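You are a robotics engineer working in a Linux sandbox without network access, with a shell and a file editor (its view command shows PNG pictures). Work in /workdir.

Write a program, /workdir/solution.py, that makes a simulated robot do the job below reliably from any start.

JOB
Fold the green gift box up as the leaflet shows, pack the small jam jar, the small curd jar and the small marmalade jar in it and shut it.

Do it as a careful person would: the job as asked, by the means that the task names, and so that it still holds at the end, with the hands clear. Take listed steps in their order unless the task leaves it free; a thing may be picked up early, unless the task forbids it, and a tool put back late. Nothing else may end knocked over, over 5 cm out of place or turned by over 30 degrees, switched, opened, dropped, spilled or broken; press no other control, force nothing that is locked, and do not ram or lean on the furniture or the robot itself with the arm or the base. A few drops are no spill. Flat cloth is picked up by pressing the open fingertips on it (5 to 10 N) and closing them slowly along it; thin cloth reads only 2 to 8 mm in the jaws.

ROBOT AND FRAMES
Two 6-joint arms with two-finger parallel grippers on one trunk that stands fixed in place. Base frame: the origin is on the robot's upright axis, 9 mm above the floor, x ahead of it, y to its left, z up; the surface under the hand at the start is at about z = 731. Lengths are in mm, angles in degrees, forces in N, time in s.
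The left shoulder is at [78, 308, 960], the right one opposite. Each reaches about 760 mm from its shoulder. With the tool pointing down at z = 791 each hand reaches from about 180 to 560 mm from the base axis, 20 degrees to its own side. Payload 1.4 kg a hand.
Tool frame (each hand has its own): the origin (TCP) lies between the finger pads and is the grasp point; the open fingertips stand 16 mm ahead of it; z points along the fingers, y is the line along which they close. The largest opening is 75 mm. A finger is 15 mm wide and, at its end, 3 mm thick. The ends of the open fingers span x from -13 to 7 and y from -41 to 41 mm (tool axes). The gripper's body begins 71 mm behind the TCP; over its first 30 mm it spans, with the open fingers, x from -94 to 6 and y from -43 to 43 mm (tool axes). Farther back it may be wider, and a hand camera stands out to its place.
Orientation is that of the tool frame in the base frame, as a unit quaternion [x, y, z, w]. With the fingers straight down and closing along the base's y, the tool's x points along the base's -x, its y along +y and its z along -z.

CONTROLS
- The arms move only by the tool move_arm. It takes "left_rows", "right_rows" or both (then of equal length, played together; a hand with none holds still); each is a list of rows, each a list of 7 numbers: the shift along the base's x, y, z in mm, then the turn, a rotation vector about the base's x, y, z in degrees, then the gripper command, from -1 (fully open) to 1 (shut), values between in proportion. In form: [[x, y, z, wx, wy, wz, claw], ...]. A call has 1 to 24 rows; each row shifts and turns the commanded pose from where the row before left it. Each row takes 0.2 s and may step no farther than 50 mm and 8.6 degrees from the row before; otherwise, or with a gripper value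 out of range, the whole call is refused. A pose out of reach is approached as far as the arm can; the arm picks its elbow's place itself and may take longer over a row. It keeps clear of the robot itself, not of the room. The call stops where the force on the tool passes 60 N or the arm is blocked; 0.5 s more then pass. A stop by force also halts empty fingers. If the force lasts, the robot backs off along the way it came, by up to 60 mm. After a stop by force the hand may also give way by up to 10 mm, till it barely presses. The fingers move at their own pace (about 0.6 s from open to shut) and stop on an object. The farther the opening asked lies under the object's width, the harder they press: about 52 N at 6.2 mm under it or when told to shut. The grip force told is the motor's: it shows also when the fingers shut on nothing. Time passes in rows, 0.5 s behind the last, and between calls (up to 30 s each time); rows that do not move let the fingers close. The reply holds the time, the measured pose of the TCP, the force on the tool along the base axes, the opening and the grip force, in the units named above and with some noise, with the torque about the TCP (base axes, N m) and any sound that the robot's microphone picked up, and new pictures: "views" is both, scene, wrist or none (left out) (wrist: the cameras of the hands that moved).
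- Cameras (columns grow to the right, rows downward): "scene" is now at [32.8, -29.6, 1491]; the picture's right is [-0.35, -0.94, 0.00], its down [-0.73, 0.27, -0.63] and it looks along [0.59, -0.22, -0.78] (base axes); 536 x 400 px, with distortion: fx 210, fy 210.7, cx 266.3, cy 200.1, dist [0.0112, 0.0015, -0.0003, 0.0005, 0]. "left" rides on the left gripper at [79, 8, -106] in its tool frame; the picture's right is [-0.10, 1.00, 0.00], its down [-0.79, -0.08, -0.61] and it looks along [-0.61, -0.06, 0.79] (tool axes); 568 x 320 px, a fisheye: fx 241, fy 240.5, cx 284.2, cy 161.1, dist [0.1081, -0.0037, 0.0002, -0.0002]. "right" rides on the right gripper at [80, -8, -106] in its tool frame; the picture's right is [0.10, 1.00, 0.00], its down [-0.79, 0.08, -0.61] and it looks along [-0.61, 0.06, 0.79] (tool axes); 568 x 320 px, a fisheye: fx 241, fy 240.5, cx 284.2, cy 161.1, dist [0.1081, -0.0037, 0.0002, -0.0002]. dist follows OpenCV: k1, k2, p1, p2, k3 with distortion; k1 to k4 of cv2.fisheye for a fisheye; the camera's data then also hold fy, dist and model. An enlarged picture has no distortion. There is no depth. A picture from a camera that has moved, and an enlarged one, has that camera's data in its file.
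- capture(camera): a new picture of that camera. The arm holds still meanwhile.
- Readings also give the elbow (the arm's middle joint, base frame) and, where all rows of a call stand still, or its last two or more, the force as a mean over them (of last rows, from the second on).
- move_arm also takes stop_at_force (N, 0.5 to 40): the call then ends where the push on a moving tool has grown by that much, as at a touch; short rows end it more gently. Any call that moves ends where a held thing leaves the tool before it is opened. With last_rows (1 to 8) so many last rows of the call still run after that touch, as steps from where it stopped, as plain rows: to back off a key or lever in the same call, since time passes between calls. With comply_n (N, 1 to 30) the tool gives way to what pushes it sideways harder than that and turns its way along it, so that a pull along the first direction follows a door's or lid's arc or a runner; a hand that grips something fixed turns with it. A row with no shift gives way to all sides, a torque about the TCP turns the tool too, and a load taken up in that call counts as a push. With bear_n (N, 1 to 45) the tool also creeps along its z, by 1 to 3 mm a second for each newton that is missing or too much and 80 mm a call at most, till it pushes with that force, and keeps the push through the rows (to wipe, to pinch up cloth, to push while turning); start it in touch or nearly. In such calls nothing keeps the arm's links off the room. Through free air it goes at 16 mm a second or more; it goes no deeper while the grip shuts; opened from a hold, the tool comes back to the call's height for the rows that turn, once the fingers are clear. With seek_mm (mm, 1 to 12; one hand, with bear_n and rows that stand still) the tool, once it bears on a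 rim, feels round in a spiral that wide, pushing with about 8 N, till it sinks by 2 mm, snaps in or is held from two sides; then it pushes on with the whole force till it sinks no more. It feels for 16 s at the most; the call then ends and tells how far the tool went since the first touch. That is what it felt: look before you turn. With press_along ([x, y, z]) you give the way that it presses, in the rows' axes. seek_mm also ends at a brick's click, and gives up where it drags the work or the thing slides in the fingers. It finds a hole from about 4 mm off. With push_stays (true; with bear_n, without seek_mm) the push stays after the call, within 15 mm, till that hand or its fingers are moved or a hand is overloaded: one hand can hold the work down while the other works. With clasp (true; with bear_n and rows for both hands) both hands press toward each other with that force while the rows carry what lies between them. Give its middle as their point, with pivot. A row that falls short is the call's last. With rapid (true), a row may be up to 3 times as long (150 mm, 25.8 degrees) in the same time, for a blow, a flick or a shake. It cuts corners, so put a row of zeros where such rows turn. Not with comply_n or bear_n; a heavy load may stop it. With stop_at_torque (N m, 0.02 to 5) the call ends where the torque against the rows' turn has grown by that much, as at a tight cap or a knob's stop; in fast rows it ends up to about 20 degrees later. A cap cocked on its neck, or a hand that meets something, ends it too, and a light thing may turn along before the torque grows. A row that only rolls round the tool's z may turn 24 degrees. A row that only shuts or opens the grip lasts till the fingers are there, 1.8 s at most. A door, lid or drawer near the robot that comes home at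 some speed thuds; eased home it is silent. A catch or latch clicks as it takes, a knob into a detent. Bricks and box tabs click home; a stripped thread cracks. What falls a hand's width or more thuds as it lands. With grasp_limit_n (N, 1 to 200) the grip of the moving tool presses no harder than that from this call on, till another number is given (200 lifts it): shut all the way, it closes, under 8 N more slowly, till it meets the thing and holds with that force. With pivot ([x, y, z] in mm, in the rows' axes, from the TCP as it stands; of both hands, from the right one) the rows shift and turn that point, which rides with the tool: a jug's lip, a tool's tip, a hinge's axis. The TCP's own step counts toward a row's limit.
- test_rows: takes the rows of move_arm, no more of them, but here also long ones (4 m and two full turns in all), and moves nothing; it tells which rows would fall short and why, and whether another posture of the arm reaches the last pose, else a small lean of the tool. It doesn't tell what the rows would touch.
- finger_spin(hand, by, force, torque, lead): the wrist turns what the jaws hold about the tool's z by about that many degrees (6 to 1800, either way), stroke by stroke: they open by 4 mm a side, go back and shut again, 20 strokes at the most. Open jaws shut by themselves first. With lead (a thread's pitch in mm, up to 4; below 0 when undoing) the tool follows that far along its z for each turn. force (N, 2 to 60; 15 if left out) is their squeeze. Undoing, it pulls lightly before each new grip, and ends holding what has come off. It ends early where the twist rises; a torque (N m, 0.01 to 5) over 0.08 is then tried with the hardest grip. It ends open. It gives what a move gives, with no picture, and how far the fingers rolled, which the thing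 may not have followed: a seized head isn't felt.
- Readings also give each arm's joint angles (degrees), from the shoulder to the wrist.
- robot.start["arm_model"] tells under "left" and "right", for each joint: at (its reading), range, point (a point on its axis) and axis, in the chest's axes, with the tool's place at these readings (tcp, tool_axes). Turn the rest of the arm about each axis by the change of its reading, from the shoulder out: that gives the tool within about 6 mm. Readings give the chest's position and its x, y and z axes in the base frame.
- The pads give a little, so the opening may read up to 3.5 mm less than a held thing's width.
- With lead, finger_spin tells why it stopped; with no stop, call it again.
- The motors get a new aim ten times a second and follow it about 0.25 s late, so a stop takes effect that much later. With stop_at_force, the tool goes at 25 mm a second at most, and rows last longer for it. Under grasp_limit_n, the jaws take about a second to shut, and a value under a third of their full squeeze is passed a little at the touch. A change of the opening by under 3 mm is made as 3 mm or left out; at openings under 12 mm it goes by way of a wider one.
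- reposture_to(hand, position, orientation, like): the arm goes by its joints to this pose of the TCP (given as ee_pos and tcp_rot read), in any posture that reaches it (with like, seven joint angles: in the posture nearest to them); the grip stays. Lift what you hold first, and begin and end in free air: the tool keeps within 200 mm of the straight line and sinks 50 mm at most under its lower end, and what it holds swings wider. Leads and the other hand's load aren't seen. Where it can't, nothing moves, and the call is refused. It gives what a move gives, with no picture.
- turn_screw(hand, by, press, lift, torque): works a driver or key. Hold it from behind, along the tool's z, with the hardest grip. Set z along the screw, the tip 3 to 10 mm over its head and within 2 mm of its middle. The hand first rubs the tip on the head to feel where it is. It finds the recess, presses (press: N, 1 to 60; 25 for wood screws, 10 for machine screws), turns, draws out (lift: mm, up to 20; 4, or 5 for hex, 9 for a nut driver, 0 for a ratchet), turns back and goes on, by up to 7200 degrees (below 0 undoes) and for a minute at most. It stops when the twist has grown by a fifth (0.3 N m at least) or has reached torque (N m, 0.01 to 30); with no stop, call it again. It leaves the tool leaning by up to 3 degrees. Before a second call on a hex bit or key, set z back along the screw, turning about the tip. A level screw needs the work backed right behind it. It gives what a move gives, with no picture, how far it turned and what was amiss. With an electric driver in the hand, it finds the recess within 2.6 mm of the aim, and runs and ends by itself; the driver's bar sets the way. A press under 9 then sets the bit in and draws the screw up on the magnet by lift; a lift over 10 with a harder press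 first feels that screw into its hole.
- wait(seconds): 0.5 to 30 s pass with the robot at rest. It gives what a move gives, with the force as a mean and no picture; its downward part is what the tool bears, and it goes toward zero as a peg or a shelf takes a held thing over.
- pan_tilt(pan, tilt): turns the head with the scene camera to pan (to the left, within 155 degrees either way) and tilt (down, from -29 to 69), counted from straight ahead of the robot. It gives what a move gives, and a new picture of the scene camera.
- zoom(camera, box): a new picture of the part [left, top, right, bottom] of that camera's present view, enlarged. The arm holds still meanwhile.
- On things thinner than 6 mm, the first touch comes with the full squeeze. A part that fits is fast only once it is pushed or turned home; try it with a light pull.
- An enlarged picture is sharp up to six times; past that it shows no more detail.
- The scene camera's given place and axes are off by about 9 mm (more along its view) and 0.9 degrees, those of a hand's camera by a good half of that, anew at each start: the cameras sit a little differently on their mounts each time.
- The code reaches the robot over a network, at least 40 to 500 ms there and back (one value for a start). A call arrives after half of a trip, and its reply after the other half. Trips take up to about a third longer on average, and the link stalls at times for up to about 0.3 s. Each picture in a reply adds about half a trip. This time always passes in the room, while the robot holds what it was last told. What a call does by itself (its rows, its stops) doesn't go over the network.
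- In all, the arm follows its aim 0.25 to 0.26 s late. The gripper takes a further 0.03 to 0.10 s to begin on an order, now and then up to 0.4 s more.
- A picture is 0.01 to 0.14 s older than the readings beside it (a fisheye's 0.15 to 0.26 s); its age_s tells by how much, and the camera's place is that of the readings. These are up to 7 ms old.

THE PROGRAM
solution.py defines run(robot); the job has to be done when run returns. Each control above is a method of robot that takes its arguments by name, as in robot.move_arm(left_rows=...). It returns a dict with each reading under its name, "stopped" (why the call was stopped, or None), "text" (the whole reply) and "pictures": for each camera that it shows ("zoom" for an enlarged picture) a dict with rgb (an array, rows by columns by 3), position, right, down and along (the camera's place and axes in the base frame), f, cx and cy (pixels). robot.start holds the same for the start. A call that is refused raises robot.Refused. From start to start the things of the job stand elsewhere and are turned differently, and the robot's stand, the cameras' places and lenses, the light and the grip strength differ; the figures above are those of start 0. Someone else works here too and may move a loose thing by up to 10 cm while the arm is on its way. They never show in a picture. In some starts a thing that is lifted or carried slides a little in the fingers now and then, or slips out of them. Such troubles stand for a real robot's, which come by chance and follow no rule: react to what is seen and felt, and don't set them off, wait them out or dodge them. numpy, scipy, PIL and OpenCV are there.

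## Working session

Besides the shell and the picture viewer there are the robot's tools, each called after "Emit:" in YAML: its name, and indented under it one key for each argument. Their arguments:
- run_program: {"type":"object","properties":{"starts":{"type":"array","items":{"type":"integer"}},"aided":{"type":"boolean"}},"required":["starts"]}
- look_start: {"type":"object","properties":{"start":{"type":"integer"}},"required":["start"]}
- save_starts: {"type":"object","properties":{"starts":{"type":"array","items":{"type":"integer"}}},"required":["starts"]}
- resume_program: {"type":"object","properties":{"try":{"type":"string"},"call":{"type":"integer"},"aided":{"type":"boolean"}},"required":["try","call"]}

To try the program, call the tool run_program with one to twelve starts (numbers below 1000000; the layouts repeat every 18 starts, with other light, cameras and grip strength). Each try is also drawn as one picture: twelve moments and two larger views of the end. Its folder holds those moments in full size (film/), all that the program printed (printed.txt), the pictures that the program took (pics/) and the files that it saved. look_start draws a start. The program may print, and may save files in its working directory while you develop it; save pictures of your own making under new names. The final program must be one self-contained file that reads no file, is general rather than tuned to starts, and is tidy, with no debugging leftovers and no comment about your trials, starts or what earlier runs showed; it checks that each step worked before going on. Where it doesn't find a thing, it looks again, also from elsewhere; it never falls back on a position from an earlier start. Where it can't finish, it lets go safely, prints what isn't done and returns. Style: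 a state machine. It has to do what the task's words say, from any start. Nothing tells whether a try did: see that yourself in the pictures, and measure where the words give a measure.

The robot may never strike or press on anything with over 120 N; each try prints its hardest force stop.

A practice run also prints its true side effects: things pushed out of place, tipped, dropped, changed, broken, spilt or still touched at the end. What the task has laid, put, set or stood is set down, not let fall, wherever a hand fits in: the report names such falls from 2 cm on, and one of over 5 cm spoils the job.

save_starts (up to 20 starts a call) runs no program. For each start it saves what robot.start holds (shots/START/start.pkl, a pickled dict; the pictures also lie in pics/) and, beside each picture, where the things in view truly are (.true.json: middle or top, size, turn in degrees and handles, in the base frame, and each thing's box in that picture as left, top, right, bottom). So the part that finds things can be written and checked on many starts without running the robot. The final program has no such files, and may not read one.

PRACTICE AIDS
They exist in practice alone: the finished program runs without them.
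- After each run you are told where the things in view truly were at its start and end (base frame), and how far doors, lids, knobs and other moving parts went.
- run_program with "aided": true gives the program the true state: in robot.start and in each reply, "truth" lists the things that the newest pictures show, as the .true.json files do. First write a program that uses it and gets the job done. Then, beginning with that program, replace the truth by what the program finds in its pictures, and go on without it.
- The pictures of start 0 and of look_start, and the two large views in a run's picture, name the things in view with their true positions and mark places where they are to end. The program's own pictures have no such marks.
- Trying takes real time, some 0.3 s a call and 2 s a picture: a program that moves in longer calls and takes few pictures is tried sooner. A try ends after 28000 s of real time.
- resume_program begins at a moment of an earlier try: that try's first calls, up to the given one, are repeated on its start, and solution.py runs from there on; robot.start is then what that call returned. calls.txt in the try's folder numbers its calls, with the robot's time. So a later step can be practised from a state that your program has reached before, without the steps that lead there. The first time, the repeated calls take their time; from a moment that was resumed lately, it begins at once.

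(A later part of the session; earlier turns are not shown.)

```bash
cd /workdir && cat src/d_see.py src/d_table.py src/f_hands.py
```

```text
# ---------------------------------------------------------------- the box in pictures

def draw_panel_map():
    """The number of the panel at each half millimetre of the flat blank; -1 beside it."""
    drawn = np.full((1201, 1201), -1, np.int8)
    for number, (*_, outline) in enumerate(PANELS.values()):
        cv2.fillPoly(drawn, [np.round((np.array(outline) + 300) * 2).astype(np.int32)], number)
    return drawn


PANEL_MAP = draw_panel_map()
NARROW, WIDE = (14, 8, 4, 2.5), (30, 20, 12, 6, 2.5)  # pixels within which an edge is sought, round by round
RIMS = {name: along_outline(panel[3], 4.0) for name, panel in PANELS.items()}


def panel_at(points):
    cells = np.clip(np.round((points[..., :2] + 300) * 2), 0, 1200).astype(int)
    return PANEL_MAP[cells[..., 1], cells[..., 0]]


def panels_met(frames, eye, rays):
    """The panel that each ray meets first (-1: none), and whether it is green there or a cut edge."""
    nearest, met, green = np.full(len(rays), np.inf), np.full(len(rays), -1), np.zeros(len(rays), bool)
    for number, (name, T) in enumerate(frames.items()):
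        outline = np.array(PANELS[name][3])
        start, way = carry(inverse(T), eye), rays @ T[:3, :3] + 1e-9
        low, high = (np.r_[outline.min(0), 0] - start) / way, (np.r_[outline.max(0), BOARD] - start) / way
        enter, leave = np.minimum(low, high), np.maximum(low, high).min(1)
        which = np.flatnonzero((enter.max(1) < leave) & (leave > 0))
        steps = np.linspace(enter.max(1)[which], leave[which], 7, axis=1)
        points = start + steps[..., None] * way[which, None]
        inside = panel_at(points) == number
        rows, first = np.arange(len(which)), inside.argmax(1)
        across = way[which] / np.linalg.norm(way[which, :2], axis=1, keepdims=True)
        on_face = (first == 0) & (enter[which].argmax(1) == 2)
        on_crease = panel_at(points[rows, first] - 1.5 * across) >= 0
        nearer = inside.any(1) & (steps[rows, first] < nearest[which])
        nearest[which[nearer]] = steps[rows, first][nearer]
        met[which[nearer]], green[which[nearer]] = number, (on_face | on_crease)[nearer]
    return met, green


def green_outline(picture, camera, folds):
    """Where green should end in the picture of a camera whose pose in the box frame is given.

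    Rows of: panel number, point on the flat blank, its pixel, outward normal in the picture.
    """
    frames, view, eye = panel_frames(folds), inverse(camera), camera[:3, 3]
    rows = []
    for number, (name, T) in enumerate(frames.items()):
        points, directions = RIMS[name]
        for z in (0, BOARD):
            flat = at_height(points, z)
            rows.append(np.column_stack([np.full(len(flat), number), flat, carry(T, flat),
                                         at_height(directions, 0) @ T[:3, :3].T]))
    rows = np.concatenate(rows)
    rows = rows[picture.holds(picture.project(carry(view, rows[:, 4:7])), 4)]
    rays = rows[:, 4:7] - eye
    rays /= np.linalg.norm(rays, axis=1, keepdims=True)
    aside = np.cross(rays, rows[:, 7:])
    slant = np.linalg.norm(aside, axis=1, keepdims=True)
    aside /= (slant + 1e-9) * picture.focal[0]
    met, green = map(np.array, zip(*[panels_met(frames, eye, rays + step * aside) for step in (-2.5, -0.7, 0.7, 2.5)]))
    ends = (green[0] == green[1]) & (green[1] != green[2]) & (green[2] == green[3])
    ends &= (met[1:3] == rows[:, 0]).any(0) & (slant[:, 0] > 0.2)
    pixels = picture.project(rays @ view[:3, :3].T * 100)
    along = picture.project((rays + 1e-3 * rows[:, 7:]) @ view[:3, :3].T * 100) - pixels
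    normals = along[:, ::-1] * (-1, 1) / (np.linalg.norm(along, axis=1, keepdims=True) + 1e-12)
    outward = picture.project((rays + aside) @ view[:3, :3].T * 100) - pixels
    normals *= np.sign((normals * outward).sum(1) * (green[1] - 0.5))[:, None]
    return np.column_stack([rows[:, :4], pixels, normals])[ends]


def unmistakable(pixels, normals, reach):
    """Which outline points have no like edge beside them."""
    apart = pixels[None] - pixels[:, None]
    across = abs((apart * normals[:, None]).sum(-1))
    along = abs((apart * normals[:, None, ::-1] * (1, -1)).sum(-1))
    return ~((across > 2) & (across < reach) & (along < 4) & (normals @ normals.T > 0.8)).any(1)


def find_card_edges(picture, pixels, normals, reach):
    """Along each normal, the place where green ends, whether it does, and whether a hand hides it."""
    offsets = np.arange(-reach - 2, reach + 3.1, 0.5)
    rgb = picture.colours(pixels[:, None] + offsets[:, None] * normals[:, None])
    green, dark = picture.is_card(rgb), rgb.max(-1) < 70
    allowed = np.roll(green, 4, 1) & ~np.roll(green, -4, 1) & ~np.roll(dark, -5, 1) & (abs(offsets) <= reach)
    found, strength = steepest_rise(rgb @ vec(0.75, -1, 0.25).astype(np.float32), offsets, allowed)
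    hidden = (dark & ~green)[:, abs(offsets) < 3].mean(1) > 0.3
    return pixels + found[:, None] * normals, strength > 70 * picture.card, hidden


class Fit(NamedTuple):
    change: np.ndarray
    covariance: np.ndarray
    fitting: int
    sought: int

    @property
    def share(self):
        return self.fitting / (self.sought + 10)


def fit_box(picture, camera, folds, free, prior):
    """Fits the camera's pose in the box frame, and the free folds, to the outline of the green.

    prior is the covariance of these unknowns.
    """
    root = np.linalg.cholesky(prior)

    def state(values):
        change = root @ values
        return nudged(camera, change), {**folds, **{name: folds[name] + d for name, d in zip(free, change[6:])}}

    def fit_from(values, reaches):
        for reach in reaches:
            rows = green_outline(picture, *state(values))
            rows = rows[unmistakable(rows[:, 4:6], rows[:, 6:8], 1.5 * reach)]
            if not len(rows):
                return Fit(np.zeros(len(prior)), prior, 0, 0)
            seen, found, hidden = find_card_edges(picture, rows[:, 4:6], rows[:, 6:8], reach)
            rows, seen = rows[found], seen[found]

            def residuals(v):
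                pose, angles = state(v)
                T = np.array(list(panel_frames(angles).values()))[rows[:, 0].astype(int)]
                points = np.einsum("nij,nj->ni", T[:, :3, :3], rows[:, 1:4]) + T[:, :3, 3]
                return ((picture.project(carry(inverse(pose), points)) - seen) * rows[:, 6:8]).sum(1)

            values, covariance = solve(residuals, values, np.full(len(values), 0.4), max(0.6, reach / 5), 2)
        return Fit(root @ values, root @ covariance @ root.T / 0.4 ** 2,
                   int(np.sum(abs(residuals(values)) < 1.2)), int(np.sum(found | ~hidden)))

    best = max((fit_from(np.zeros(len(prior)), reaches) for reaches in (NARROW, WIDE)), key=lambda fit: fit.share)
    for step in np.eye(len(prior))[6:][np.diag(root)[6:] > 3]:
        for size in (1, -1, 2.5, -2.5):
            if best.share < 0.88:
                start = np.linalg.solve(root, best.change * (1 - step)) + size * step
                best = max(best, fit_from(start, NARROW), key=lambda fit: fit.share)
    for step in np.eye(len(prior))[:2]:
        for size in (2, -2):
            if best.share < 0.8:
                best = max(best, fit_from(np.linalg.solve(root, best.change) + size * step, WIDE), key=lambda fit: fit.share)
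    return best


# ---------------------------------------------------------------- the table and what is on it

TABLE_GUESS = 735.0  # height of the table top until it has been measured
CELL = 5.0
GRID = np.stack(np.meshgrid(np.arange(50, 1000, CELL), np.arange(-800, 800, CELL), indexing="ij"), -1)
IN_FRONT = (abs(GRID - (500, 0)) < (200, 450)).all(-1)
JAR_RADIUS, JAR_HEIGHT, LABEL_RADIUS = 21.5, 40.0, 15.0


def top_view(picture, camera, height):
    """The colours of GRID at a height, and which of its cells the picture holds."""
    points = carry(inverse(camera), at_height(GRID.reshape(-1, 2), height))
    pixels = picture.project(points).reshape(GRID.shape)
    return picture.colours(pixels), picture.holds(pixels, 1)


def seen_at(picture, camera, pixels, height):
    """The points at a height that the pixels show."""
    rays = picture.rays(pixels) @ camera[:3, :3].T
    return camera[:3, 3] + rays * (height - camera[2, 3]) / np.minimum(rays[:, 2:], -0.2)


def colours_in_front(picture):
    rgb, held = top_view(picture, picture.pose, TABLE_GUESS)
    return rgb[held & IN_FRONT]


def white_balance(picture):
    """The gains that make the table top a light grey."""
    rgb = colours_in_front(picture)
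    level = np.percentile(rgb.mean(1), 85)
    rgb = rgb[rgb.max(1) < 250]
    white = np.median(rgb[rgb.min(1) >= np.percentile(rgb.min(1), 90)], 0)
    return 205 / level * white.mean() / white


def card_greenness(pictures):
    rgb = np.concatenate([colours_in_front(picture) for picture in pictures])
    values = greenness(rgb[rgb[:, 1] > 60])
    require(np.any(values > 0.06), "nothing green is in view")
    return float(np.median(values[values > 0.06]))


def grown(mask, cells):
    return cv2.dilate(mask.astype(np.uint8), cv2.getStructuringElement(cv2.MORPH_ELLIPSE, (2 * cells + 1,) * 2))


def draw_box(place, folds, eye, size, corner):
    """What the box hides of the table from an eye, on a map whose first cell lies at corner."""
    drawn = np.zeros(size, np.uint8)
    for outline in box_outlines(folds):
        rays = carry(place, outline) - eye
        cells = (eye[:2] + rays[:, :2] * (place[2, 3] - eye[2]) / rays[:, 2:] - corner) / CELL
        cv2.fillPoly(drawn, [np.round(cells[:, ::-1] * 8).astype(np.int32)], 1, shift=3)
    return drawn


def find_box(picture, camera, folds, near, reach, swing):
    """The box's place within reach (mm) and swing (degrees) of near, or None."""
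    rgb, held = top_view(picture, camera, near[2, 3])
    votes = np.where(picture.is_card(rgb), 1, -1 * (rgb.max(-1) > 90)) * held
    votes, best, place = np.pad(votes.astype(np.float32), 66), 0.4, None
    within = (np.linalg.norm(GRID - near[:2, 3], axis=-1) < reach).astype(np.uint8)
    for angle in range(-swing, swing + 1, 3):
        turned = near @ frame(axes=turn(angle * Z))
        shape = draw_box(turned, folds, camera[:3, 3], (133, 133), near[:2, 3] - 66 * CELL)
        scores = cv2.matchTemplate(votes, (2.0 * shape - grown(shape, 4)).astype(np.float32), cv2.TM_CCORR)
        _, score, _, (column, row) = cv2.minMaxLoc(scores / shape.sum(), within)
        if score > best:
            best, place = score, frame((*GRID[row, column], near[2, 3]), turned[:3, :3])
    return place


class Table:
    """The table's near edge, its ends and the leaflet that stands on it.

    Its frame has x pointing across the table from the near edge, and y along that edge.
    """

    def __init__(self, picture, camera, blank):
        rgb, held = top_view(picture, camera, blank[2, 3])
        shown = held & (grown(draw_box(blank, {}, camera[:3, 3], held.shape, GRID[0, 0]), 3) == 0)
        rgb, cells = cv2.blur(rgb, (3, 3))[shown], at_height(GRID[shown], 0)
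        grey = np.ptp(rgb, axis=1) < 0.08 * rgb.max(1) + 8
        votes = np.where(grey | (rgb.min(1) > 175), rgb.min(1) > 115, -1)
        marks = np.arange(-1000, 1000, CELL)

        def near_edge(angle):
            counts = np.histogram(cells @ vec(cos(angle), sin(angle), 0), marks, weights=votes)[0]
            rise = np.convolve(counts, [1] * 5 + [-1] * 5, "same")
            return rise.max(), marks[rise.argmax()] + 5, angle

        _, distance, angle = max(map(near_edge, range(-50, 51)))
        self.frame = frame(axes=turn(angle * Z)) @ frame(distance * X)
        depth, along, _ = carry(inverse(self.frame), cells).T
        band = (depth > 15) & (depth < 400)
        total = np.cumsum(np.histogram(along[band], marks, weights=np.minimum(votes, 0.3)[band])[0] - 0.1)
        last = np.argmax(total - np.minimum.accumulate(total))
        self.ends = marks[np.argmin(total[:last + 1]) + 1], marks[last]
        drawn = picture.is_card(rgb) & (depth > 250) & (along > self.ends[0] + 150) & (along < self.ends[1] - 150)
        self.leaflet = None
        if drawn.sum() > 50:
            foot = np.percentile(depth[drawn], 2)
            right, left = np.percentile(along[drawn & (depth < foot + 110)], (1, 99))
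            self.leaflet = foot - 40, right - 35, left + 55

    def margin(self, points):
        """How far points of the base frame lie inside the table's edges."""
        depth, along, _ = carry(inverse(self.frame), points).T
        return np.minimum(depth, np.minimum(along - self.ends[0], self.ends[1] - along))

    def leaflet_gap(self, points):
        depth, along, _ = carry(inverse(self.frame), points).T
        foot, right, left = self.leaflet or (np.inf, 0, 0)
        return np.maximum(foot - depth, np.maximum(right - along, along - left))


class Jar(NamedTuple):
    middle: np.ndarray
    hue: float
    upright: bool  # the round label on its lid is seen lying level
    fit: float


def jar_outline(picture, camera, middle):
    ring = [(JAR_RADIUS * cos(angle), JAR_RADIUS * sin(angle)) for angle in range(0, 360, 15)]
    rims = np.concatenate([at_height(ring, z) for z in (-JAR_HEIGHT / 2, JAR_HEIGHT / 2)])
    return cv2.convexHull(picture.project(carry(inverse(camera), middle + rims)).astype(np.float32))


def jar_of_patch(picture, camera, height, patch, holes, hue):
    """The jar that a coloured patch with holes would be."""
    def middle_of(outline):
        moments = cv2.moments(outline)
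        pixel = vec(moments["m10"], moments["m01"]) / (moments["m00"] + 1e-9)
        return seen_at(picture, camera, pixel, height + JAR_HEIGHT / 2)[0]

    seen = cv2.convexHull(patch.astype(np.float32))
    middle, upright = middle_of(seen), False
    middle += middle - middle_of(jar_outline(picture, camera, middle))
    for hole in holes:
        rim = seen_at(picture, camera, hole, height + JAR_HEIGHT)[:, :2]
        centre = np.linalg.lstsq(at_height(2 * rim, 1.0), (rim ** 2).sum(1), rcond=None)[0][:2]
        radii = np.linalg.norm(rim - centre, axis=1)
        if abs(radii.mean() - LABEL_RADIUS) < 3 and radii.std() < 1.2:
            middle, upright = vec(*centre, height + JAR_HEIGHT / 2), True
    expected = jar_outline(picture, camera, middle)
    common, _ = cv2.intersectConvexConvex(seen, expected)
    return Jar(middle, hue, upright, common / (cv2.contourArea(seen) + cv2.contourArea(expected) - common))


def find_jars(picture, camera, height):
    """The red, orange and yellow jars that stand at a height."""
    hue, saturation, value = cv2.split(cv2.cvtColor(cv2.GaussianBlur(picture.rgb, (3, 3), 0), cv2.COLOR_RGB2HSV))
    jars = []
    for tint, least in itertools.product(range(-12, 61, 8), (0.2, 0.33, 0.46)):
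        mask = (abs(wrap(hue - tint)) < 13) & (saturation > least) & (saturation * value > 16)
        contours, tree = cv2.findContours(mask.astype(np.uint8), cv2.RETR_CCOMP, cv2.CHAIN_APPROX_NONE)
        large = [(index, contour) for index, contour in enumerate(contours) if cv2.contourArea(contour) > 60]
        for index, patch in large:
            if tree[0, index, 3] < 0:
                holes = [hole for number, hole in large if tree[0, number, 3] == index]
                tone = float(np.median(wrap(hue[patch[:, 0, 1], patch[:, 0, 0]])))
                jars.append(jar_of_patch(picture, camera, height, patch, holes, tone))
    return distinct([jar for jar in jars if jar.fit > (0.25 if jar.upright else 0.55)])


def distinct(jars):
    """The best sighting of each jar, best first."""
    kept = []
    for jar in sorted(jars, key=lambda jar: -jar.fit - jar.upright):
        if all(np.linalg.norm(jar.middle - other.middle) > 35 for other in kept):
            kept.append(jar)
    return kept


# ---------------------------------------------------------------- what the steps share
# Poses are written for the right hand and mirrored for the left.

def sided(hand, goal):
    if hand == "right":
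        return goal
    if isinstance(goal, Goal):
        return Goal(sided(hand, goal.pose), goal.opening, goal.push * (-1, 1, 1), goal.twist * (1, -1, -1))
    return np.diag([-1.0, 1, 1, 1]) @ goal @ np.diag([1.0, -1, 1, 1])


def outward(hand, tip):
    """The heading from the hand's shoulder to a point of the base frame, and the distance."""
    x, y = tip[:2] - SHOULDER[hand][:2]
    return math.degrees(math.atan2(y, x)), math.hypot(x, y)


def leaning(hand, tip, lean, roll=0):
    """A pose in the base frame that leans toward the shoulder or, below 0, away from the trunk."""
    toe, _ = outward(hand, tip)
    return hand_pose(tip, toe + roll, -lean * vec(cos(toe), sin(toe)) if lean > 0 else (-lean, 0))


def needed_lean(hand, tip):
    """How far a hand has to lean to reach a point near the table."""
    return max(0, outward(hand, tip)[1] - 430) / 4 - np.clip((290 - tip[0]) / 1.7, 0, 40)


def comfort(hand, pose):
    return min(joint_margin(hand, pose), trunk_gap(pose) - 15)


def waypoint(rig, hand, tip):
    """A comfortable pose with the fingertips at a point of the box frame."""
    tip = carry(rig.box, tip)
    poses = [leaning(hand, tip, lean) for lean in sorted(range(-25, 66, 5), key=lambda lean: abs(lean - 8))]
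    return inverse(rig.box) @ max(poses, key=lambda pose: min(comfort(hand, pose), 18))


def aside(rig, hand):
    """Where a hand waits, out of the head camera's view of the table."""
    side = 1 if hand == "left" else -1
    return inverse(rig.box) @ hand_pose((250, 440 * side, rig.box[2, 3] + 240), -45 * side)


def beside(hand):
    """Where a hand waits over its end of the box."""
    return sided(hand, hand_pose((190, -15, 140), 90, (22, -18)))


def press(rig, hand, pose, force):
    """Holds the box down with shut fingers."""
    rig.go(hand, Goal(up(pose, 80), 0), up(pose, 14))
    rig.look(hand)
    rig.go(hand, Goal(pose, push=-2 * Z), speed=30)
    require(abs(rig.lag(hand)[2]) < 8, f"the {hand} hand didn't land on the box")
    rig.go(hand, Goal(pose, push=-force * Z), speed=100)
    rig.expect_box(4, 1)


def lift_off(rig, hand, height):
    pose = rig.pose(hand)
    rig.go(hand, pose, up(pose, 20), speed=60)
    rig.go(hand, up(pose, height))
    rig.expect_box(3, 1)


def let_go(rig, hand):
    pose = rig.pose(hand)
    rig.go(hand, pose, Goal(pose, 30), rest=1)
    rig.go(hand, backed(pose, 45), up(backed(pose, 45), 50))


def require_card(rig, hand):
    require(0.3 < rig.width(hand) < 9, f"the {hand} hand has missed the card")


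def require_fold(rig, name, low, high):
    require(low < rig.folds[name] < high, f"the {name} panel stands at {rig.folds[name]:.0f} degrees")


def find_box_again(rig, *free):
    """Takes the hands aside and finds the box from the head."""
    rig.travel({hand: aside(rig, hand) for hand in HANDS})
    picture = rig.picture("scene")
    flat = max(map(abs, rig.folds.values())) < 40
    place = find_box(picture, rig.head_camera(picture), rig.folds, rig.box, *((500, 180) if flat else (170, 45)))
    require(place is not None, "the box isn't in view")
    rig.expect_box(10, 4, place)
    rig.look("scene", *free, doubt=20)
```

```bash
cd /workdir && cat src/g_plan.py src/h_walls.py
```

```text
# ---------------------------------------------------------------- where to work

class Plan(NamedTuple):
    """The long walls are raised with the lid toward one hand; then the box is turned to face the robot."""
    hand: str
    sideways: np.ndarray
    facing: np.ndarray


FLAT_CORNERS = np.concatenate(box_outlines({}))
# Points of the box frame that need the table under them, and the room that the hands need.
SIDEWAYS_SUPPORT = at_height(both_halves([(60, -150), (75, -50), (75, 50), (50, 300)]), 0)
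FACING_SUPPORT = at_height(both_halves([(93, -65), (93, 50)]), 0)
SIDEWAYS_ROOM = at_height(both_halves([(80, -190), (235, -50), (235, 50), (110, 420)]), 0)
FACING_ROOM = at_height(both_halves([(120, -130), (310, -80), (290, 110), (120, 240)]), 0)


def offset(place, other):
    """Distance and turn from one place of the box to another."""
    return np.linalg.norm((other - place)[:2, 3]), abs(wrap(heading(other) - heading(place)))


def blank_path(table, first, last):
    """Places through which the flat blank can slide without touching the leaflet."""
    distance, angle = offset(first, last)
    path = [first]
    for share in np.linspace(0, 1, math.ceil(max(distance / 25, angle / 6)) + 1)[1:]:
        place = between(first, last, share)
        while table.leaflet_gap(carry(place, FLAT_CORNERS)).min() < 12:
            place = shifted(place, *(-3 * table.frame[:3, 0]))
        path.append(place)
    return path


def make_plan(table, blank):
    def best_place(wish, spans, support, room):
        def cost(change):
            place = frame((*(wish[:2] + change[:2]), blank[2, 3]), turn((wish[2] + change[2]) * Z))
            lacking = (max(0, -table.margin(carry(place, support)).min())
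                       + max(0, -table.leaflet_gap(carry(place, room)).min()))
            return np.sum((change / (30, 25, 4)) ** 2) + 2 * lacking, place
        return min((cost(vec(*change)) for change in itertools.product(*spans)), key=lambda pair: pair[0])

    spans = range(-40, 91, 10), range(-45, 46, 15), range(-9, 10, 3)
    _, facing = best_place(vec(420, 0, -90), spans, FACING_SUPPORT, FACING_ROOM)
    plans = []
    for hand, wish in (("right", vec(400, 10, -171)), ("left", vec(400, -10, -9))):
        cost, sideways = best_place(wish, spans, SIDEWAYS_SUPPORT, SIDEWAYS_ROOM)
        plans.append((cost + offset(blank, sideways)[1] / 20, Plan(hand, sideways, facing)))
    return min(plans, key=lambda pair: pair[0])[1]


def work_area(table, blank, plan):
    """The outline of all that the blank and the hands sweep."""
    points = [carry(place, FLAT_CORNERS) for place in blank_path(table, blank, plan.sideways)]
    points += [carry(between(plan.sideways, plan.facing, share), FACING_ROOM * (0.75 + 0.25 * share))
               for share in (0, 0.5, 1)] + [carry(plan.sideways, SIDEWAYS_ROOM)]
    return [cv2.convexHull(part[:, :2].astype(np.float32)) for part in points]


def gap_to(area, point):
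    return -max(cv2.pointPolygonTest(part, (float(point[0]), float(point[1])), True) for part in area)


# ---------------------------------------------------------------- sliding the flat blank
# Two fingertips glide on the table in opposite corners of the blank's outline and take it along.
# A corner is given as the place where a finger lands and the place where it then sits.

FRONT_CORNER, BACK_CORNER = vec((154, -69), (142, -57)), vec((154, 69), (142, 57))
WING_CORNER, FLAP_CORNER = vec((130, 123), (106, 118)), vec((95, 221), (82, 211))
CORNER_PAIRS = [(a * (side, 1), b * (-side, 1)) for side in (1, -1) for pair in (
    (FRONT_CORNER, BACK_CORNER), (FRONT_CORNER, WING_CORNER), (FRONT_CORNER, FLAP_CORNER), (WING_CORNER, WING_CORNER))
    for a, b in (pair, pair[::-1])]


def gliding(hand, place, spot):
    tip = carry(place, (*spot, 0))
    return leaning(hand, tip, needed_lean(hand, tip), -outward(hand, tip)[0])


def glide_comfort(table, place, pair):
    poses = [gliding(hand, place, corner[0]) for hand, corner in zip(HANDS, pair)]
    tips = np.array([pose[:3, 3] for pose in poses])
    return min(table.margin(tips).min() - 20, (tips[0, 1] - tips[1, 1] - 215) / 4,
               *(min(joint_margin(hand, pose) - 5, 45 - needed_lean(hand, pose[:3, 3]), pose[0, 3] - 245,
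                     table.leaflet_gap(carry(pose, HAND_CORNERS)).min() - 10) for hand, pose in zip(HANDS, poses)))


def slide_blank(rig, table, target):
    """Slides the blank as far toward the target as one pair of corners allows."""
    path = blank_path(table, rig.box, target)

    def progress(pair):
        comforts = list(itertools.takewhile(lambda value: value > 0, (glide_comfort(table, p, pair) for p in path)))
        return len(comforts), min(comforts, default=0)

    pair = max(CORNER_PAIRS, key=progress)
    count, corners = progress(pair)[0], dict(zip(HANDS, pair))
    require(count > 1, "the hands can't get at the blank")

    def pose(hand, place, seated):
        return inverse(rig.box) @ gliding(hand, place, corners[hand][seated])

    rig.travel({hand: Goal(up(pose(hand, rig.box, 0), 70), 0) for hand in HANDS})
    for hand in HANDS:
        rig.look(hand)
    require(offset(rig.box, path[0])[0] < 30, "the blank has moved")
    path = [rig.box] + path[1:count]
    rig.move({hand: [up(pose(hand, rig.box, 0), 12)] for hand in HANDS})
    rig.settle(*HANDS, tolerance=3)
    rig.move({hand: [Goal(pose(hand, rig.box, 0), push=-5 * Z)] for hand in HANDS}, speed=40)

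    def strokes(hand):
        poses = [pose(hand, rig.box, 0)] + [pose(hand, place, 1) for place in path]
        return [Goal(b, push=2.8 * unit((b - a)[:3, 3] + 1e-6) - 5 * Z) for a, b in zip(poses, poses[1:])]

    rig.move({hand: strokes(hand) for hand in HANDS}, speed=80, rest=1)
    rig.move({hand: [rig.pose(hand), up(rig.pose(hand), 15), up(rig.pose(hand), 90)] for hand in HANDS})
    rig.expect_box(10, 4, path[-1])
    for hand in HANDS:
        rig.look(hand)


def place_blank(job):
    rig = job.rig
    for _ in range(6):
        distance, angle = offset(rig.box, job.plan.sideways)
        if distance < 18 and angle < 6:
            return
        slide_blank(rig, job.table, job.plan.sideways)
    raise Trouble("the blank doesn't slide to its place")


# ---------------------------------------------------------------- leaflet step 2: front and back walls

FRONT_CREASE = vec(0, -HALF_Y, BOARD / 2)


def lift_edge(rig, hand, name, edge, lean):
    """Bends a flat panel up: one finger presses behind its crease while the other squeezes its free edge."""
    span, out, edge = 74, np.sign(edge[1]) * Y, vec(*edge, 0)
    axis = np.cross(out, Z)
    level = up(about(edge, lean * Y) @ hand_pose(edge + (3 - span / 2) * out, 180), 6 * sin(lean))
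    landed = about(edge + 3 * out, -2.4 * axis) @ level

    def goal(pose, inner, outer, opening):
        arm = pose[:3, 1] * np.sign(pose[:3, 1] @ out) * span / 2000
        return sided(hand, Goal(pose, opening, inner + outer, np.cross(arm, outer - inner)))

    def tipped(angle):
        return about(edge - (span - 3) * out + BOARD * Z, angle * axis) @ shifted(landed, *(-1.5 * out))

    rig.travel({hand: sided(hand, Goal(backed(landed, 60), span)), OTHER[hand]: aside(rig, OTHER[hand])})
    rig.go(hand, sided(hand, up(landed, 12)))
    rig.look(hand)
    rig.settle(hand)
    rig.go(hand, goal(landed, -Z, -Z, span), speed=30)
    rig.go(hand, goal(landed, -32 * Z - 2 * out, -4 * Z, span), speed=100)
    rig.go(hand, goal(tipped(0), -32 * Z - 5 * out, -4 * Z, 0), grasp_limit_n=20, rest=2)
    for angle in (10, 25, 40, 45):
        rig.go(hand, *[goal(tipped(a), -35 * Z - 5 * out, 4 * Z, 0) for a in (angle - 7, angle)], speed=100)
        if rig.width(hand) < 52:
            break
    rig.go(hand, goal(tipped(angle), -10 * Z, 0 * Z, FULL_OPENING), rest=1)
    rig.go(hand, *[sided(hand, pose) for pose in (tipped(angle), backed(tipped(angle), 25), backed(landed, 80))],
           grasp_limit_n=200)
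    rig.folds[name] = 20
    rig.expect_box(6, 2)
    rig.look(hand, name, otherwise=[{name: 1}])
    require_fold(rig, name, 12, 60)


def lift_front_edge(job):
    lift_edge(job.rig, job.plan.hand, "front", (-25, -LID_Y), 25)


def lift_flap_edge(job):
    lift_edge(job.rig, job.plan.hand, "flap", (0, END_Y), 0)


def pusher(hand, tip, elevation, lean):
    """Fingers at tip whose wrist rises from the lid's side by elevation and leans toward the robot."""
    return sided(hand, pointing(tip, vec(sin(lean), cos(elevation) * cos(lean), sin(elevation) * cos(lean)), X))


def wall_stroke(hand, side, x, steps, radius, drag=0.0):
    """Goals on the outside of the back (side 1) or front wall (-1); steps: wall angle, elevation, force."""
    goals = []
    for angle, elevation, force in steps:
        along, inward = vec(0, side * cos(angle), sin(angle)), vec(0, -side * sin(angle), cos(angle))
        tip = vec(x, side * HALF_Y, BOARD / 2) + radius * along - 4.2 * inward
        goals.append(Goal(pusher(hand, tip, 90 - side * (90 - elevation), 10), 0,
                          force * inward + min(force, 12) * drag * along))
    return goals


def raise_front(job):
    """The wall is folded far over, since it springs back by nearly half."""
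    rig, hand, other = job.rig, job.plan.hand, OTHER[job.plan.hand]
    hold = pusher(hand, (-30, 31, 4), 61, 15)
    over = wall_stroke(hand, -1, -30, [(8, 45, 0), (25, 45, 1), (45, 45, 3), (65, 45, 4), (90, 45, 4.5),
                                       (115, 45, 5), (136, 55, 7), (146, 60, 19), (157, 63, 27)], 52)
    back = wall_stroke(hand, -1, -30, [(148, 60, 8), (130, 50, 3), (105, 50, 1), (85, 45, 0), (65, 45, 0)], 52)
    rig.travel({hand: Goal(up(hold, 80), 0), other: Goal(shifted(over[0].pose, 0, -35, 70), 0)})
    press(rig, hand, hold, 22)
    rig.go(other, shifted(over[0].pose, 0, -30, 8))
    rig.look(other, "front", doubt=4)
    rig.go(other, shifted(over[0].pose, 0, -22, 0))
    rig.settle(other)
    rig.go(other, *over, speed=80, rest=2)
    rig.go(other, *back, shifted(back[-1].pose, 0, -40, 70), speed=100)
    before, ears = dict(rig.folds), [f"{side} front ear" for side in HANDS]
    rig.folds.update(dict.fromkeys(ears, -35), front=86)
    rig.look(other, "front", *ears, doubt=6, otherwise=[before])
    lift_off(rig, hand, 60)
    require_fold(rig, "front", 70, 105)


def raise_back(job):
    """A finger gets under the flap, lifts the lid till the wall's crease gives, and then folds the wall far over."""
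    rig, hand, other = job.rig, job.plan.hand, OTHER[job.plan.hand]

    def under_flap(back, lid, depth, elevation, force):
        T = panel_frames({"back": back, "lid": lid, "flap": rig.folds["flap"]})["flap"]
        return Goal(pusher(hand, carry(T, (0, END_Y - depth, -2.7)), elevation, 10), 0, force * T[:3, 2])

    hold, entry = pusher(hand, (0, -24, 4), 107, 18), pusher(hand, (0, END_Y - 12, 5), 38, 10)
    rig.travel({hand: Goal(shifted(entry, 0, 25, 70), 0), other: Goal(up(hold, 90), 0)})
    press(rig, other, hold, 22)
    rig.go(hand, shifted(entry, 0, 25, 10))
    rig.look(hand, "flap", doubt=4)
    rig.go(hand, shifted(entry, 0, 20, 0))
    rig.settle(hand)
    rig.go(hand, entry, *[under_flap(*step) for step in (
        (10, 7, 14, 32, 0.5), (20, 14, 22, 30, 0.7), (35, 18, 30, 30, 0.9), (55, 15, 32, 30, 1.1),
        (80, 12, 32, 35, 1.4))], speed=100)
    rig.folds.update(back=38, lid=2)
    rig.go(hand, *[under_flap(*step) for step in ((48, 25, 32, 30, 0.5), (33, 15, 30, 30, 0), (20, 8, 25, 30, 0))],
           pusher(hand, (0, 170, 25), 33, 10), speed=120)
    rig.go(hand, *wall_stroke(hand, 1, 0, [(25, 30, 0), (45, 30, 1), (65, 32, 2)], 58), speed=80)
    hold = rig.goal[other]
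    for steps in ([(78, 32, 3), (90, 32, 4), (100, 33, 8), (112, 36, 11)], [(124, 41, 11), (136, 46, 12)],
                  [(146, 50, 21), (157, 53, 29)]):
        counter = [hold._replace(push=hold.push + 0.4 * force * sin(angle) * Y) for angle, _, force in steps]
        rig.move({hand: wall_stroke(hand, 1, 0, steps, 59, 0.15), other: counter}, speed=70, rest=1)
    back = wall_stroke(hand, 1, 0, [(148, 52, 9), (130, 46, 3), (105, 38, 1), (85, 33, 0), (65, 30, 0)], 58)
    rig.move({hand: back, other: [hold]}, speed=100)
    rig.folds.update({f"{side} back ear": -35 for side in HANDS}, back=82, lid=-32)
    rig.go(hand, shifted(back[-1].pose, 0, 130, 30))
    lift_off(rig, other, 100)
    rig.look(other, "front", "back", "lid", "flap", doubt=8)
    require_fold(rig, "back", 62, 105)


def front_grip(hand, angle, x, lean):
    return about(FRONT_CREASE, (90 - angle) * X) @ sided(hand, hand_pose((x, -HALF_Y, 39.5), 180, (lean, 0)))


def holding_front(pose, down, torque):
    """Presses down through the front wall's crease, and the wall inward with a torque."""
    lever = (vec(pose[0, 3], *FRONT_CREASE[1:]) - pose[:3, 3]) / 1000
    return Goal(pose, None, -down * Z, np.cross(lever, -down * Z) - torque * X)


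def pinch_front(rig, hand, x, lean):
    def pose():
        angle = rig.folds["front"]
        return shifted(front_grip(hand, 92, x, lean), 0, -55 * cos(angle) - 1.5, WALL * (sin(angle) - 1))

    rig.go(hand, Goal(up(pose(), 95), 36), up(pose(), 45))
    rig.look(hand, "front")
    rig.go(hand, up(pose(), 35), pose(), speed=100)
    rig.go(hand, Goal(pose(), 0), grasp_limit_n=200, rest=2)
    require_card(rig, hand)


def turn_box(job):
    """Takes the box by its front wall and slides it round till it faces the robot."""
    rig, hand, other, target = job.rig, job.plan.hand, OTHER[job.plan.hand], job.plan.facing
    over_lid = [waypoint(rig, hand, (0, 240, 230))] if rig.pose(hand)[1, 3] > 100 else []
    rig.travel({other: aside(rig, other)})
    rig.go(hand, *over_lid, waypoint(rig, hand, (30 if hand == "right" else -30, 20, 240)))
    pinch_front(rig, hand, 30, 25)
    held, start = holding_front(front_grip(hand, 88, 30, 25), 1, 0.04), rig.box
    rig.go(hand, *[held._replace(pose=inverse(start) @ between(start, target, share) @ held.pose)
                   for share in np.linspace(0, 1, 6)], speed=120)
    rig.expect_box(6, 3, target)
    rig.folds["front"] = 80
    let_go(rig, hand)
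    rig.look(hand, "front", "back", "lid")
    distance, angle = offset(rig.box, target)
    require(distance < 25 and angle < 10, "the box hasn't come round")


# ---------------------------------------------------------------- leaflet step 3: ears

def fold_ear(rig, hand, wall):
    name, front = f"{hand} {wall} ear", wall == "front"
    sagged = 78 if rig.folds[f"{OTHER[hand]} {wall} ear"] < -20 else 64 if front else 56

    def outside(angle, force=0.0, gap=5, reach=34, lift=0):
        leaning_wall = min(rig.folds[wall], np.interp(angle, (40, 140), (95, sagged)))
        T = panel_frames({wall: leaning_wall, f"right {wall} ear": angle})[f"right {wall} ear"]
        tip = carry(T, (EAR_X + reach, -76 if front else 76, -gap)) + lift * Z
        if front:
            pose = hand_pose(tip, 32, (np.interp(angle, (90, 150), (22, 12)), -12))
        else:
            pose = hand_pose(tip, np.interp(angle, (20, 70), (60, 32)), (np.interp(angle, (20, 70), (34, 20)), -22))
        return sided(hand, Goal(pose, 0, force * T[:3, 2]))

    def under_wing(angle, dx, dy, z=13):
        x, y, _ = carry(panel_frames({wall: rig.folds[wall], "right back ear": angle})["right back ear"], (137, 72, 0))
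        return sided(hand, Goal(hand_pose((x + dx, y + dy, z), 88, (52, -15)), 0))

    angle = rig.folds[name]
    hooked = not front and angle < 25
    rig.go(hand, *((under_wing(angle, 45, -50, 70), under_wing(angle, 30, 10, 22)) if hooked else
                   (outside(angle + 25, 0, 0, 85, 70), outside(angle, 0, 5, 75))))
    rig.look(hand, wall, name, doubt=6)
    angle, hook = rig.folds[name], []
    if hooked:
        rig.go(hand, under_wing(angle, 15, 22, 16), under_wing(angle, -18, 22))
        hook, angle = [under_wing(angle, -18, 10), under_wing(max(angle, 0), -18, 8, 15)], max(angle, 0) + 25
    else:
        rig.go(hand, outside(angle, 0, 18, 65), outside(angle, 0, 18))
    rig.settle(hand, tolerance=2.5)
    rig.go(hand, *hook, *[outside(a, np.interp(a, (-35, 5, 158), (0, 1, 3))) for a in np.linspace(angle, 158, 8)],
           speed=80, rest=1)
    rig.go(hand, outside(130, 1.3), outside(100), outside(70, 0, 8), outside(55, 0, 15, 45, 70), speed=110)
    before = dict(rig.folds)
    rig.folds.update({name: 85, wall: sagged + 2})
    rig.look(hand, wall, name, doubt=7, otherwise=[before])
    require_fold(rig, name, 62, 125)


def fold_ears(job):
    rig = job.rig
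    for hand in ("right", "left"):
        other, walls = OTHER[hand], [wall for wall in ("front", "back") if rig.folds[f"{hand} {wall} ear"] < 62]
        if walls:
            rig.travel({hand: sided(hand, hand_pose((170, -60, 110), 60, (20, -10)))})
            rig.travel({other: waypoint(rig, other, (-110 if hand == "right" else 110, -20, 150))})
            press(rig, other, sided(hand, hand_pose((-42, -5, 4), 90, (-18, -20))), 22)
            for wall in walls:
                fold_ear(rig, hand, wall)
            lift_off(rig, other, 110)


# ---------------------------------------------------------------- leaflet steps 4 and 5: side walls

def side_panels(hand):
    return [f"{hand} {name}" for name in ("outer", "top", "inner")]


def raise_side(rig, hand, torque):
    """Creases a side wall up while the other hand holds the front wall, pressing it inward with torque."""
    other = OTHER[hand]

    def low(x):
        return sided(hand, hand_pose((x, -25, 9), 90, (48, -15)))

    def under(angles, reach, force, dip, lean):
        T = panel_frames(dict(zip(side_panels("right"), angles)))["right inner"]
        pose = hand_pose(carry(T, (INNER_X + reach, -6, -3.5)), 90, lean)
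        return sided(hand, Goal(pose, 0, -force * vec(cos(dip), 0, sin(dip))))

    rig.travel({hand: Goal(up(low(END_X + 25), 90), 0)})
    rig.go(hand, up(low(END_X + 25), 15))
    pinch_front(rig, other, 45, 32)
    grip = front_grip(other, 90, 45, 32)
    rig.go(other, holding_front(grip, 2, torque), up(front_grip(other, 82, 45, 32), 30))
    rig.folds["front"] = 90
    rig.go(hand, low(END_X + 25), low(END_X - 16), speed=100)
    rig.go(other, holding_front(grip, 2, torque), holding_front(grip, 14, torque), speed=80)
    require_card(rig, other)
    rig.go(hand, *[under(*step) for step in (
        ((15, 5, 5), 45, 0.4, -65, (48, -15)), ((40, 8, 8), 42, 0.7, -35, (50, -15)),
        ((62, 8, 6), 40, 1, -10, (52, -20)), ((84, 10, 8), 40, 1.3, 10, (52, -25)))], speed=100)
    rig.go(hand, *[under((angle, 4, 3), 40, 0, 0, (52, -20)) for angle in (62, 45, 28)])
    before = dict(rig.folds)
    rig.folds.update(zip(side_panels(hand), (46, 3, 2)))
    rig.expect_box(5, 2)
    rig.look(hand, *side_panels(hand), otherwise=[before])
    require_fold(rig, f"{hand} outer", 25, 80)


def hold_back_ear(rig, hand):
    """Pulls the back wall upright by its ear and holds the box down by it."""
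    name = f"{hand} back ear"

    def grip(wall, ear=90):
        T = panel_frames({"back": wall, "right back ear": ear})["right back ear"]
        return sided(hand, hand_pose(carry(T, (EAR_X + 29, HALF_Y + 28, BOARD / 2)), 90, (0, 60 - wall)))

    def held(wall, down):
        pose = grip(wall)
        return Goal(pose, None, -down * Z, X * (np.cross(HALF_Y * Y - pose[:3, 3], -down * Z)[0] / 1000 + 0.03))

    rig.go(hand, Goal(shifted(grip(rig.folds["back"], rig.folds[name]), 0, -20, 65), 32))
    rig.look(hand, "back", "front", name)
    pose = grip(rig.folds["back"], rig.folds[name])
    rig.go(hand, shifted(pose, 0, -15, 40), pose, speed=100)
    rig.settle(hand, tolerance=2)
    rig.go(hand, Goal(pose, 0), rest=2)
    require_card(rig, hand)
    rig.go(hand, *map(held, np.linspace(rig.folds["back"], 85, 4), (1, 4, 10, 20)), speed=80)
    rig.folds["back"] = 86
    rig.expect_box(5, 2)


def roll_side(rig, hand):
    """Rolls a raised side wall in between the open fingers, and slides its tab into the slot."""
    other = OTHER[hand]
    hold = rig.goal[other]

    def astride(x, z, lean, span, push=(0, 0), opening=None):
        """The outer fingertip is at (x, z)."""
        middle = vec(x - span / 2 * cos(lean), 4, z + span / 2 * sin(lean))
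        pose = about(middle, lean * Y) @ hand_pose(middle, 90, (0, -22))
        return sided(hand, Goal(pose, opening or span, vec(push[0], 0, push[1])))

    def work(steps, **options):
        goals = [astride(*step) for step in steps]
        rig.move({hand: goals, other: [hold._replace(push=hold.push - 0.6 * goal.push[0] * X) for goal in goals]},
                 **options)

    rig.go(hand, astride(200, 22, 62, 45))
    rig.look(hand, *side_panels(hand), "back", "front", doubt=4)
    work([(175, 25, 62, 45), (145, 40, 64, 56, (-1, 0)), (118, 46, 65, 60, (-1.7, -0.5)), (96, 43, 62, 57, (-3, -3)),
          (95, 40, 48, 47, (-2, -5.5)), (95, 46, 30, 35, (-1.2, -8)), (95, 42, 14, 31, (-1, -8)),
          (95, 28, 4, 30, (-1, -7)), (95, 12, -3, 32, (-1, -5))], speed=60, rest=2)
    work([(95, 13, -3, 22, (-1, -1)), (95, 14, -2, 10, (0, 0), 8)], rest=2)
    work([(95, 12, -3, 10, (6, -10), 8)], speed=60, rest=2)
    work([(103, 6, -5, 18, (6, -7))], speed=20, rest=2)
    work([(103, 8, -2, 20), (105, 10, 0, 30), (105, 90, 0, 30)], speed=100)
    rig.folds.update(zip(side_panels(hand), (90, 80, 100)))
    rig.expect_box(5, 2)
    rig.look(hand, *side_panels(hand), doubt=6, otherwise=[dict(zip(side_panels(hand), (50, 45, 60)))])
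    require_fold(rig, f"{hand} outer", 78, 102)
    let_go(rig, other)
    rig.go(other, beside(other))
    rim = sided(hand, hand_pose((85, 0, 66), 15, (0, -10)))
    rig.go(hand, Goal(up(rim, 25), 0), up(rim, 8))
    rig.look(hand)
    rig.settle(hand)
    rig.go(hand, Goal(rim, push=-2 * Z), Goal(rim, push=-15 * Z), speed=30, rest=1)
    lift_off(rig, hand, 60)
    rig.folds.update(zip(side_panels(hand), (90, 92, 88)))
    rig.folds.update({f"{hand} front ear": 90, f"{hand} back ear": 90}, front=89, back=89)


def fold_left_side(job):
    rig = job.rig
    raise_side(rig, "left", 0.06)
    let_go(rig, "right")
    hold_back_ear(rig, "right")
    roll_side(rig, "left")


def fold_right_side(job):
    raise_side(job.rig, "right", 0.02)
    roll_side(job.rig, "right")
```

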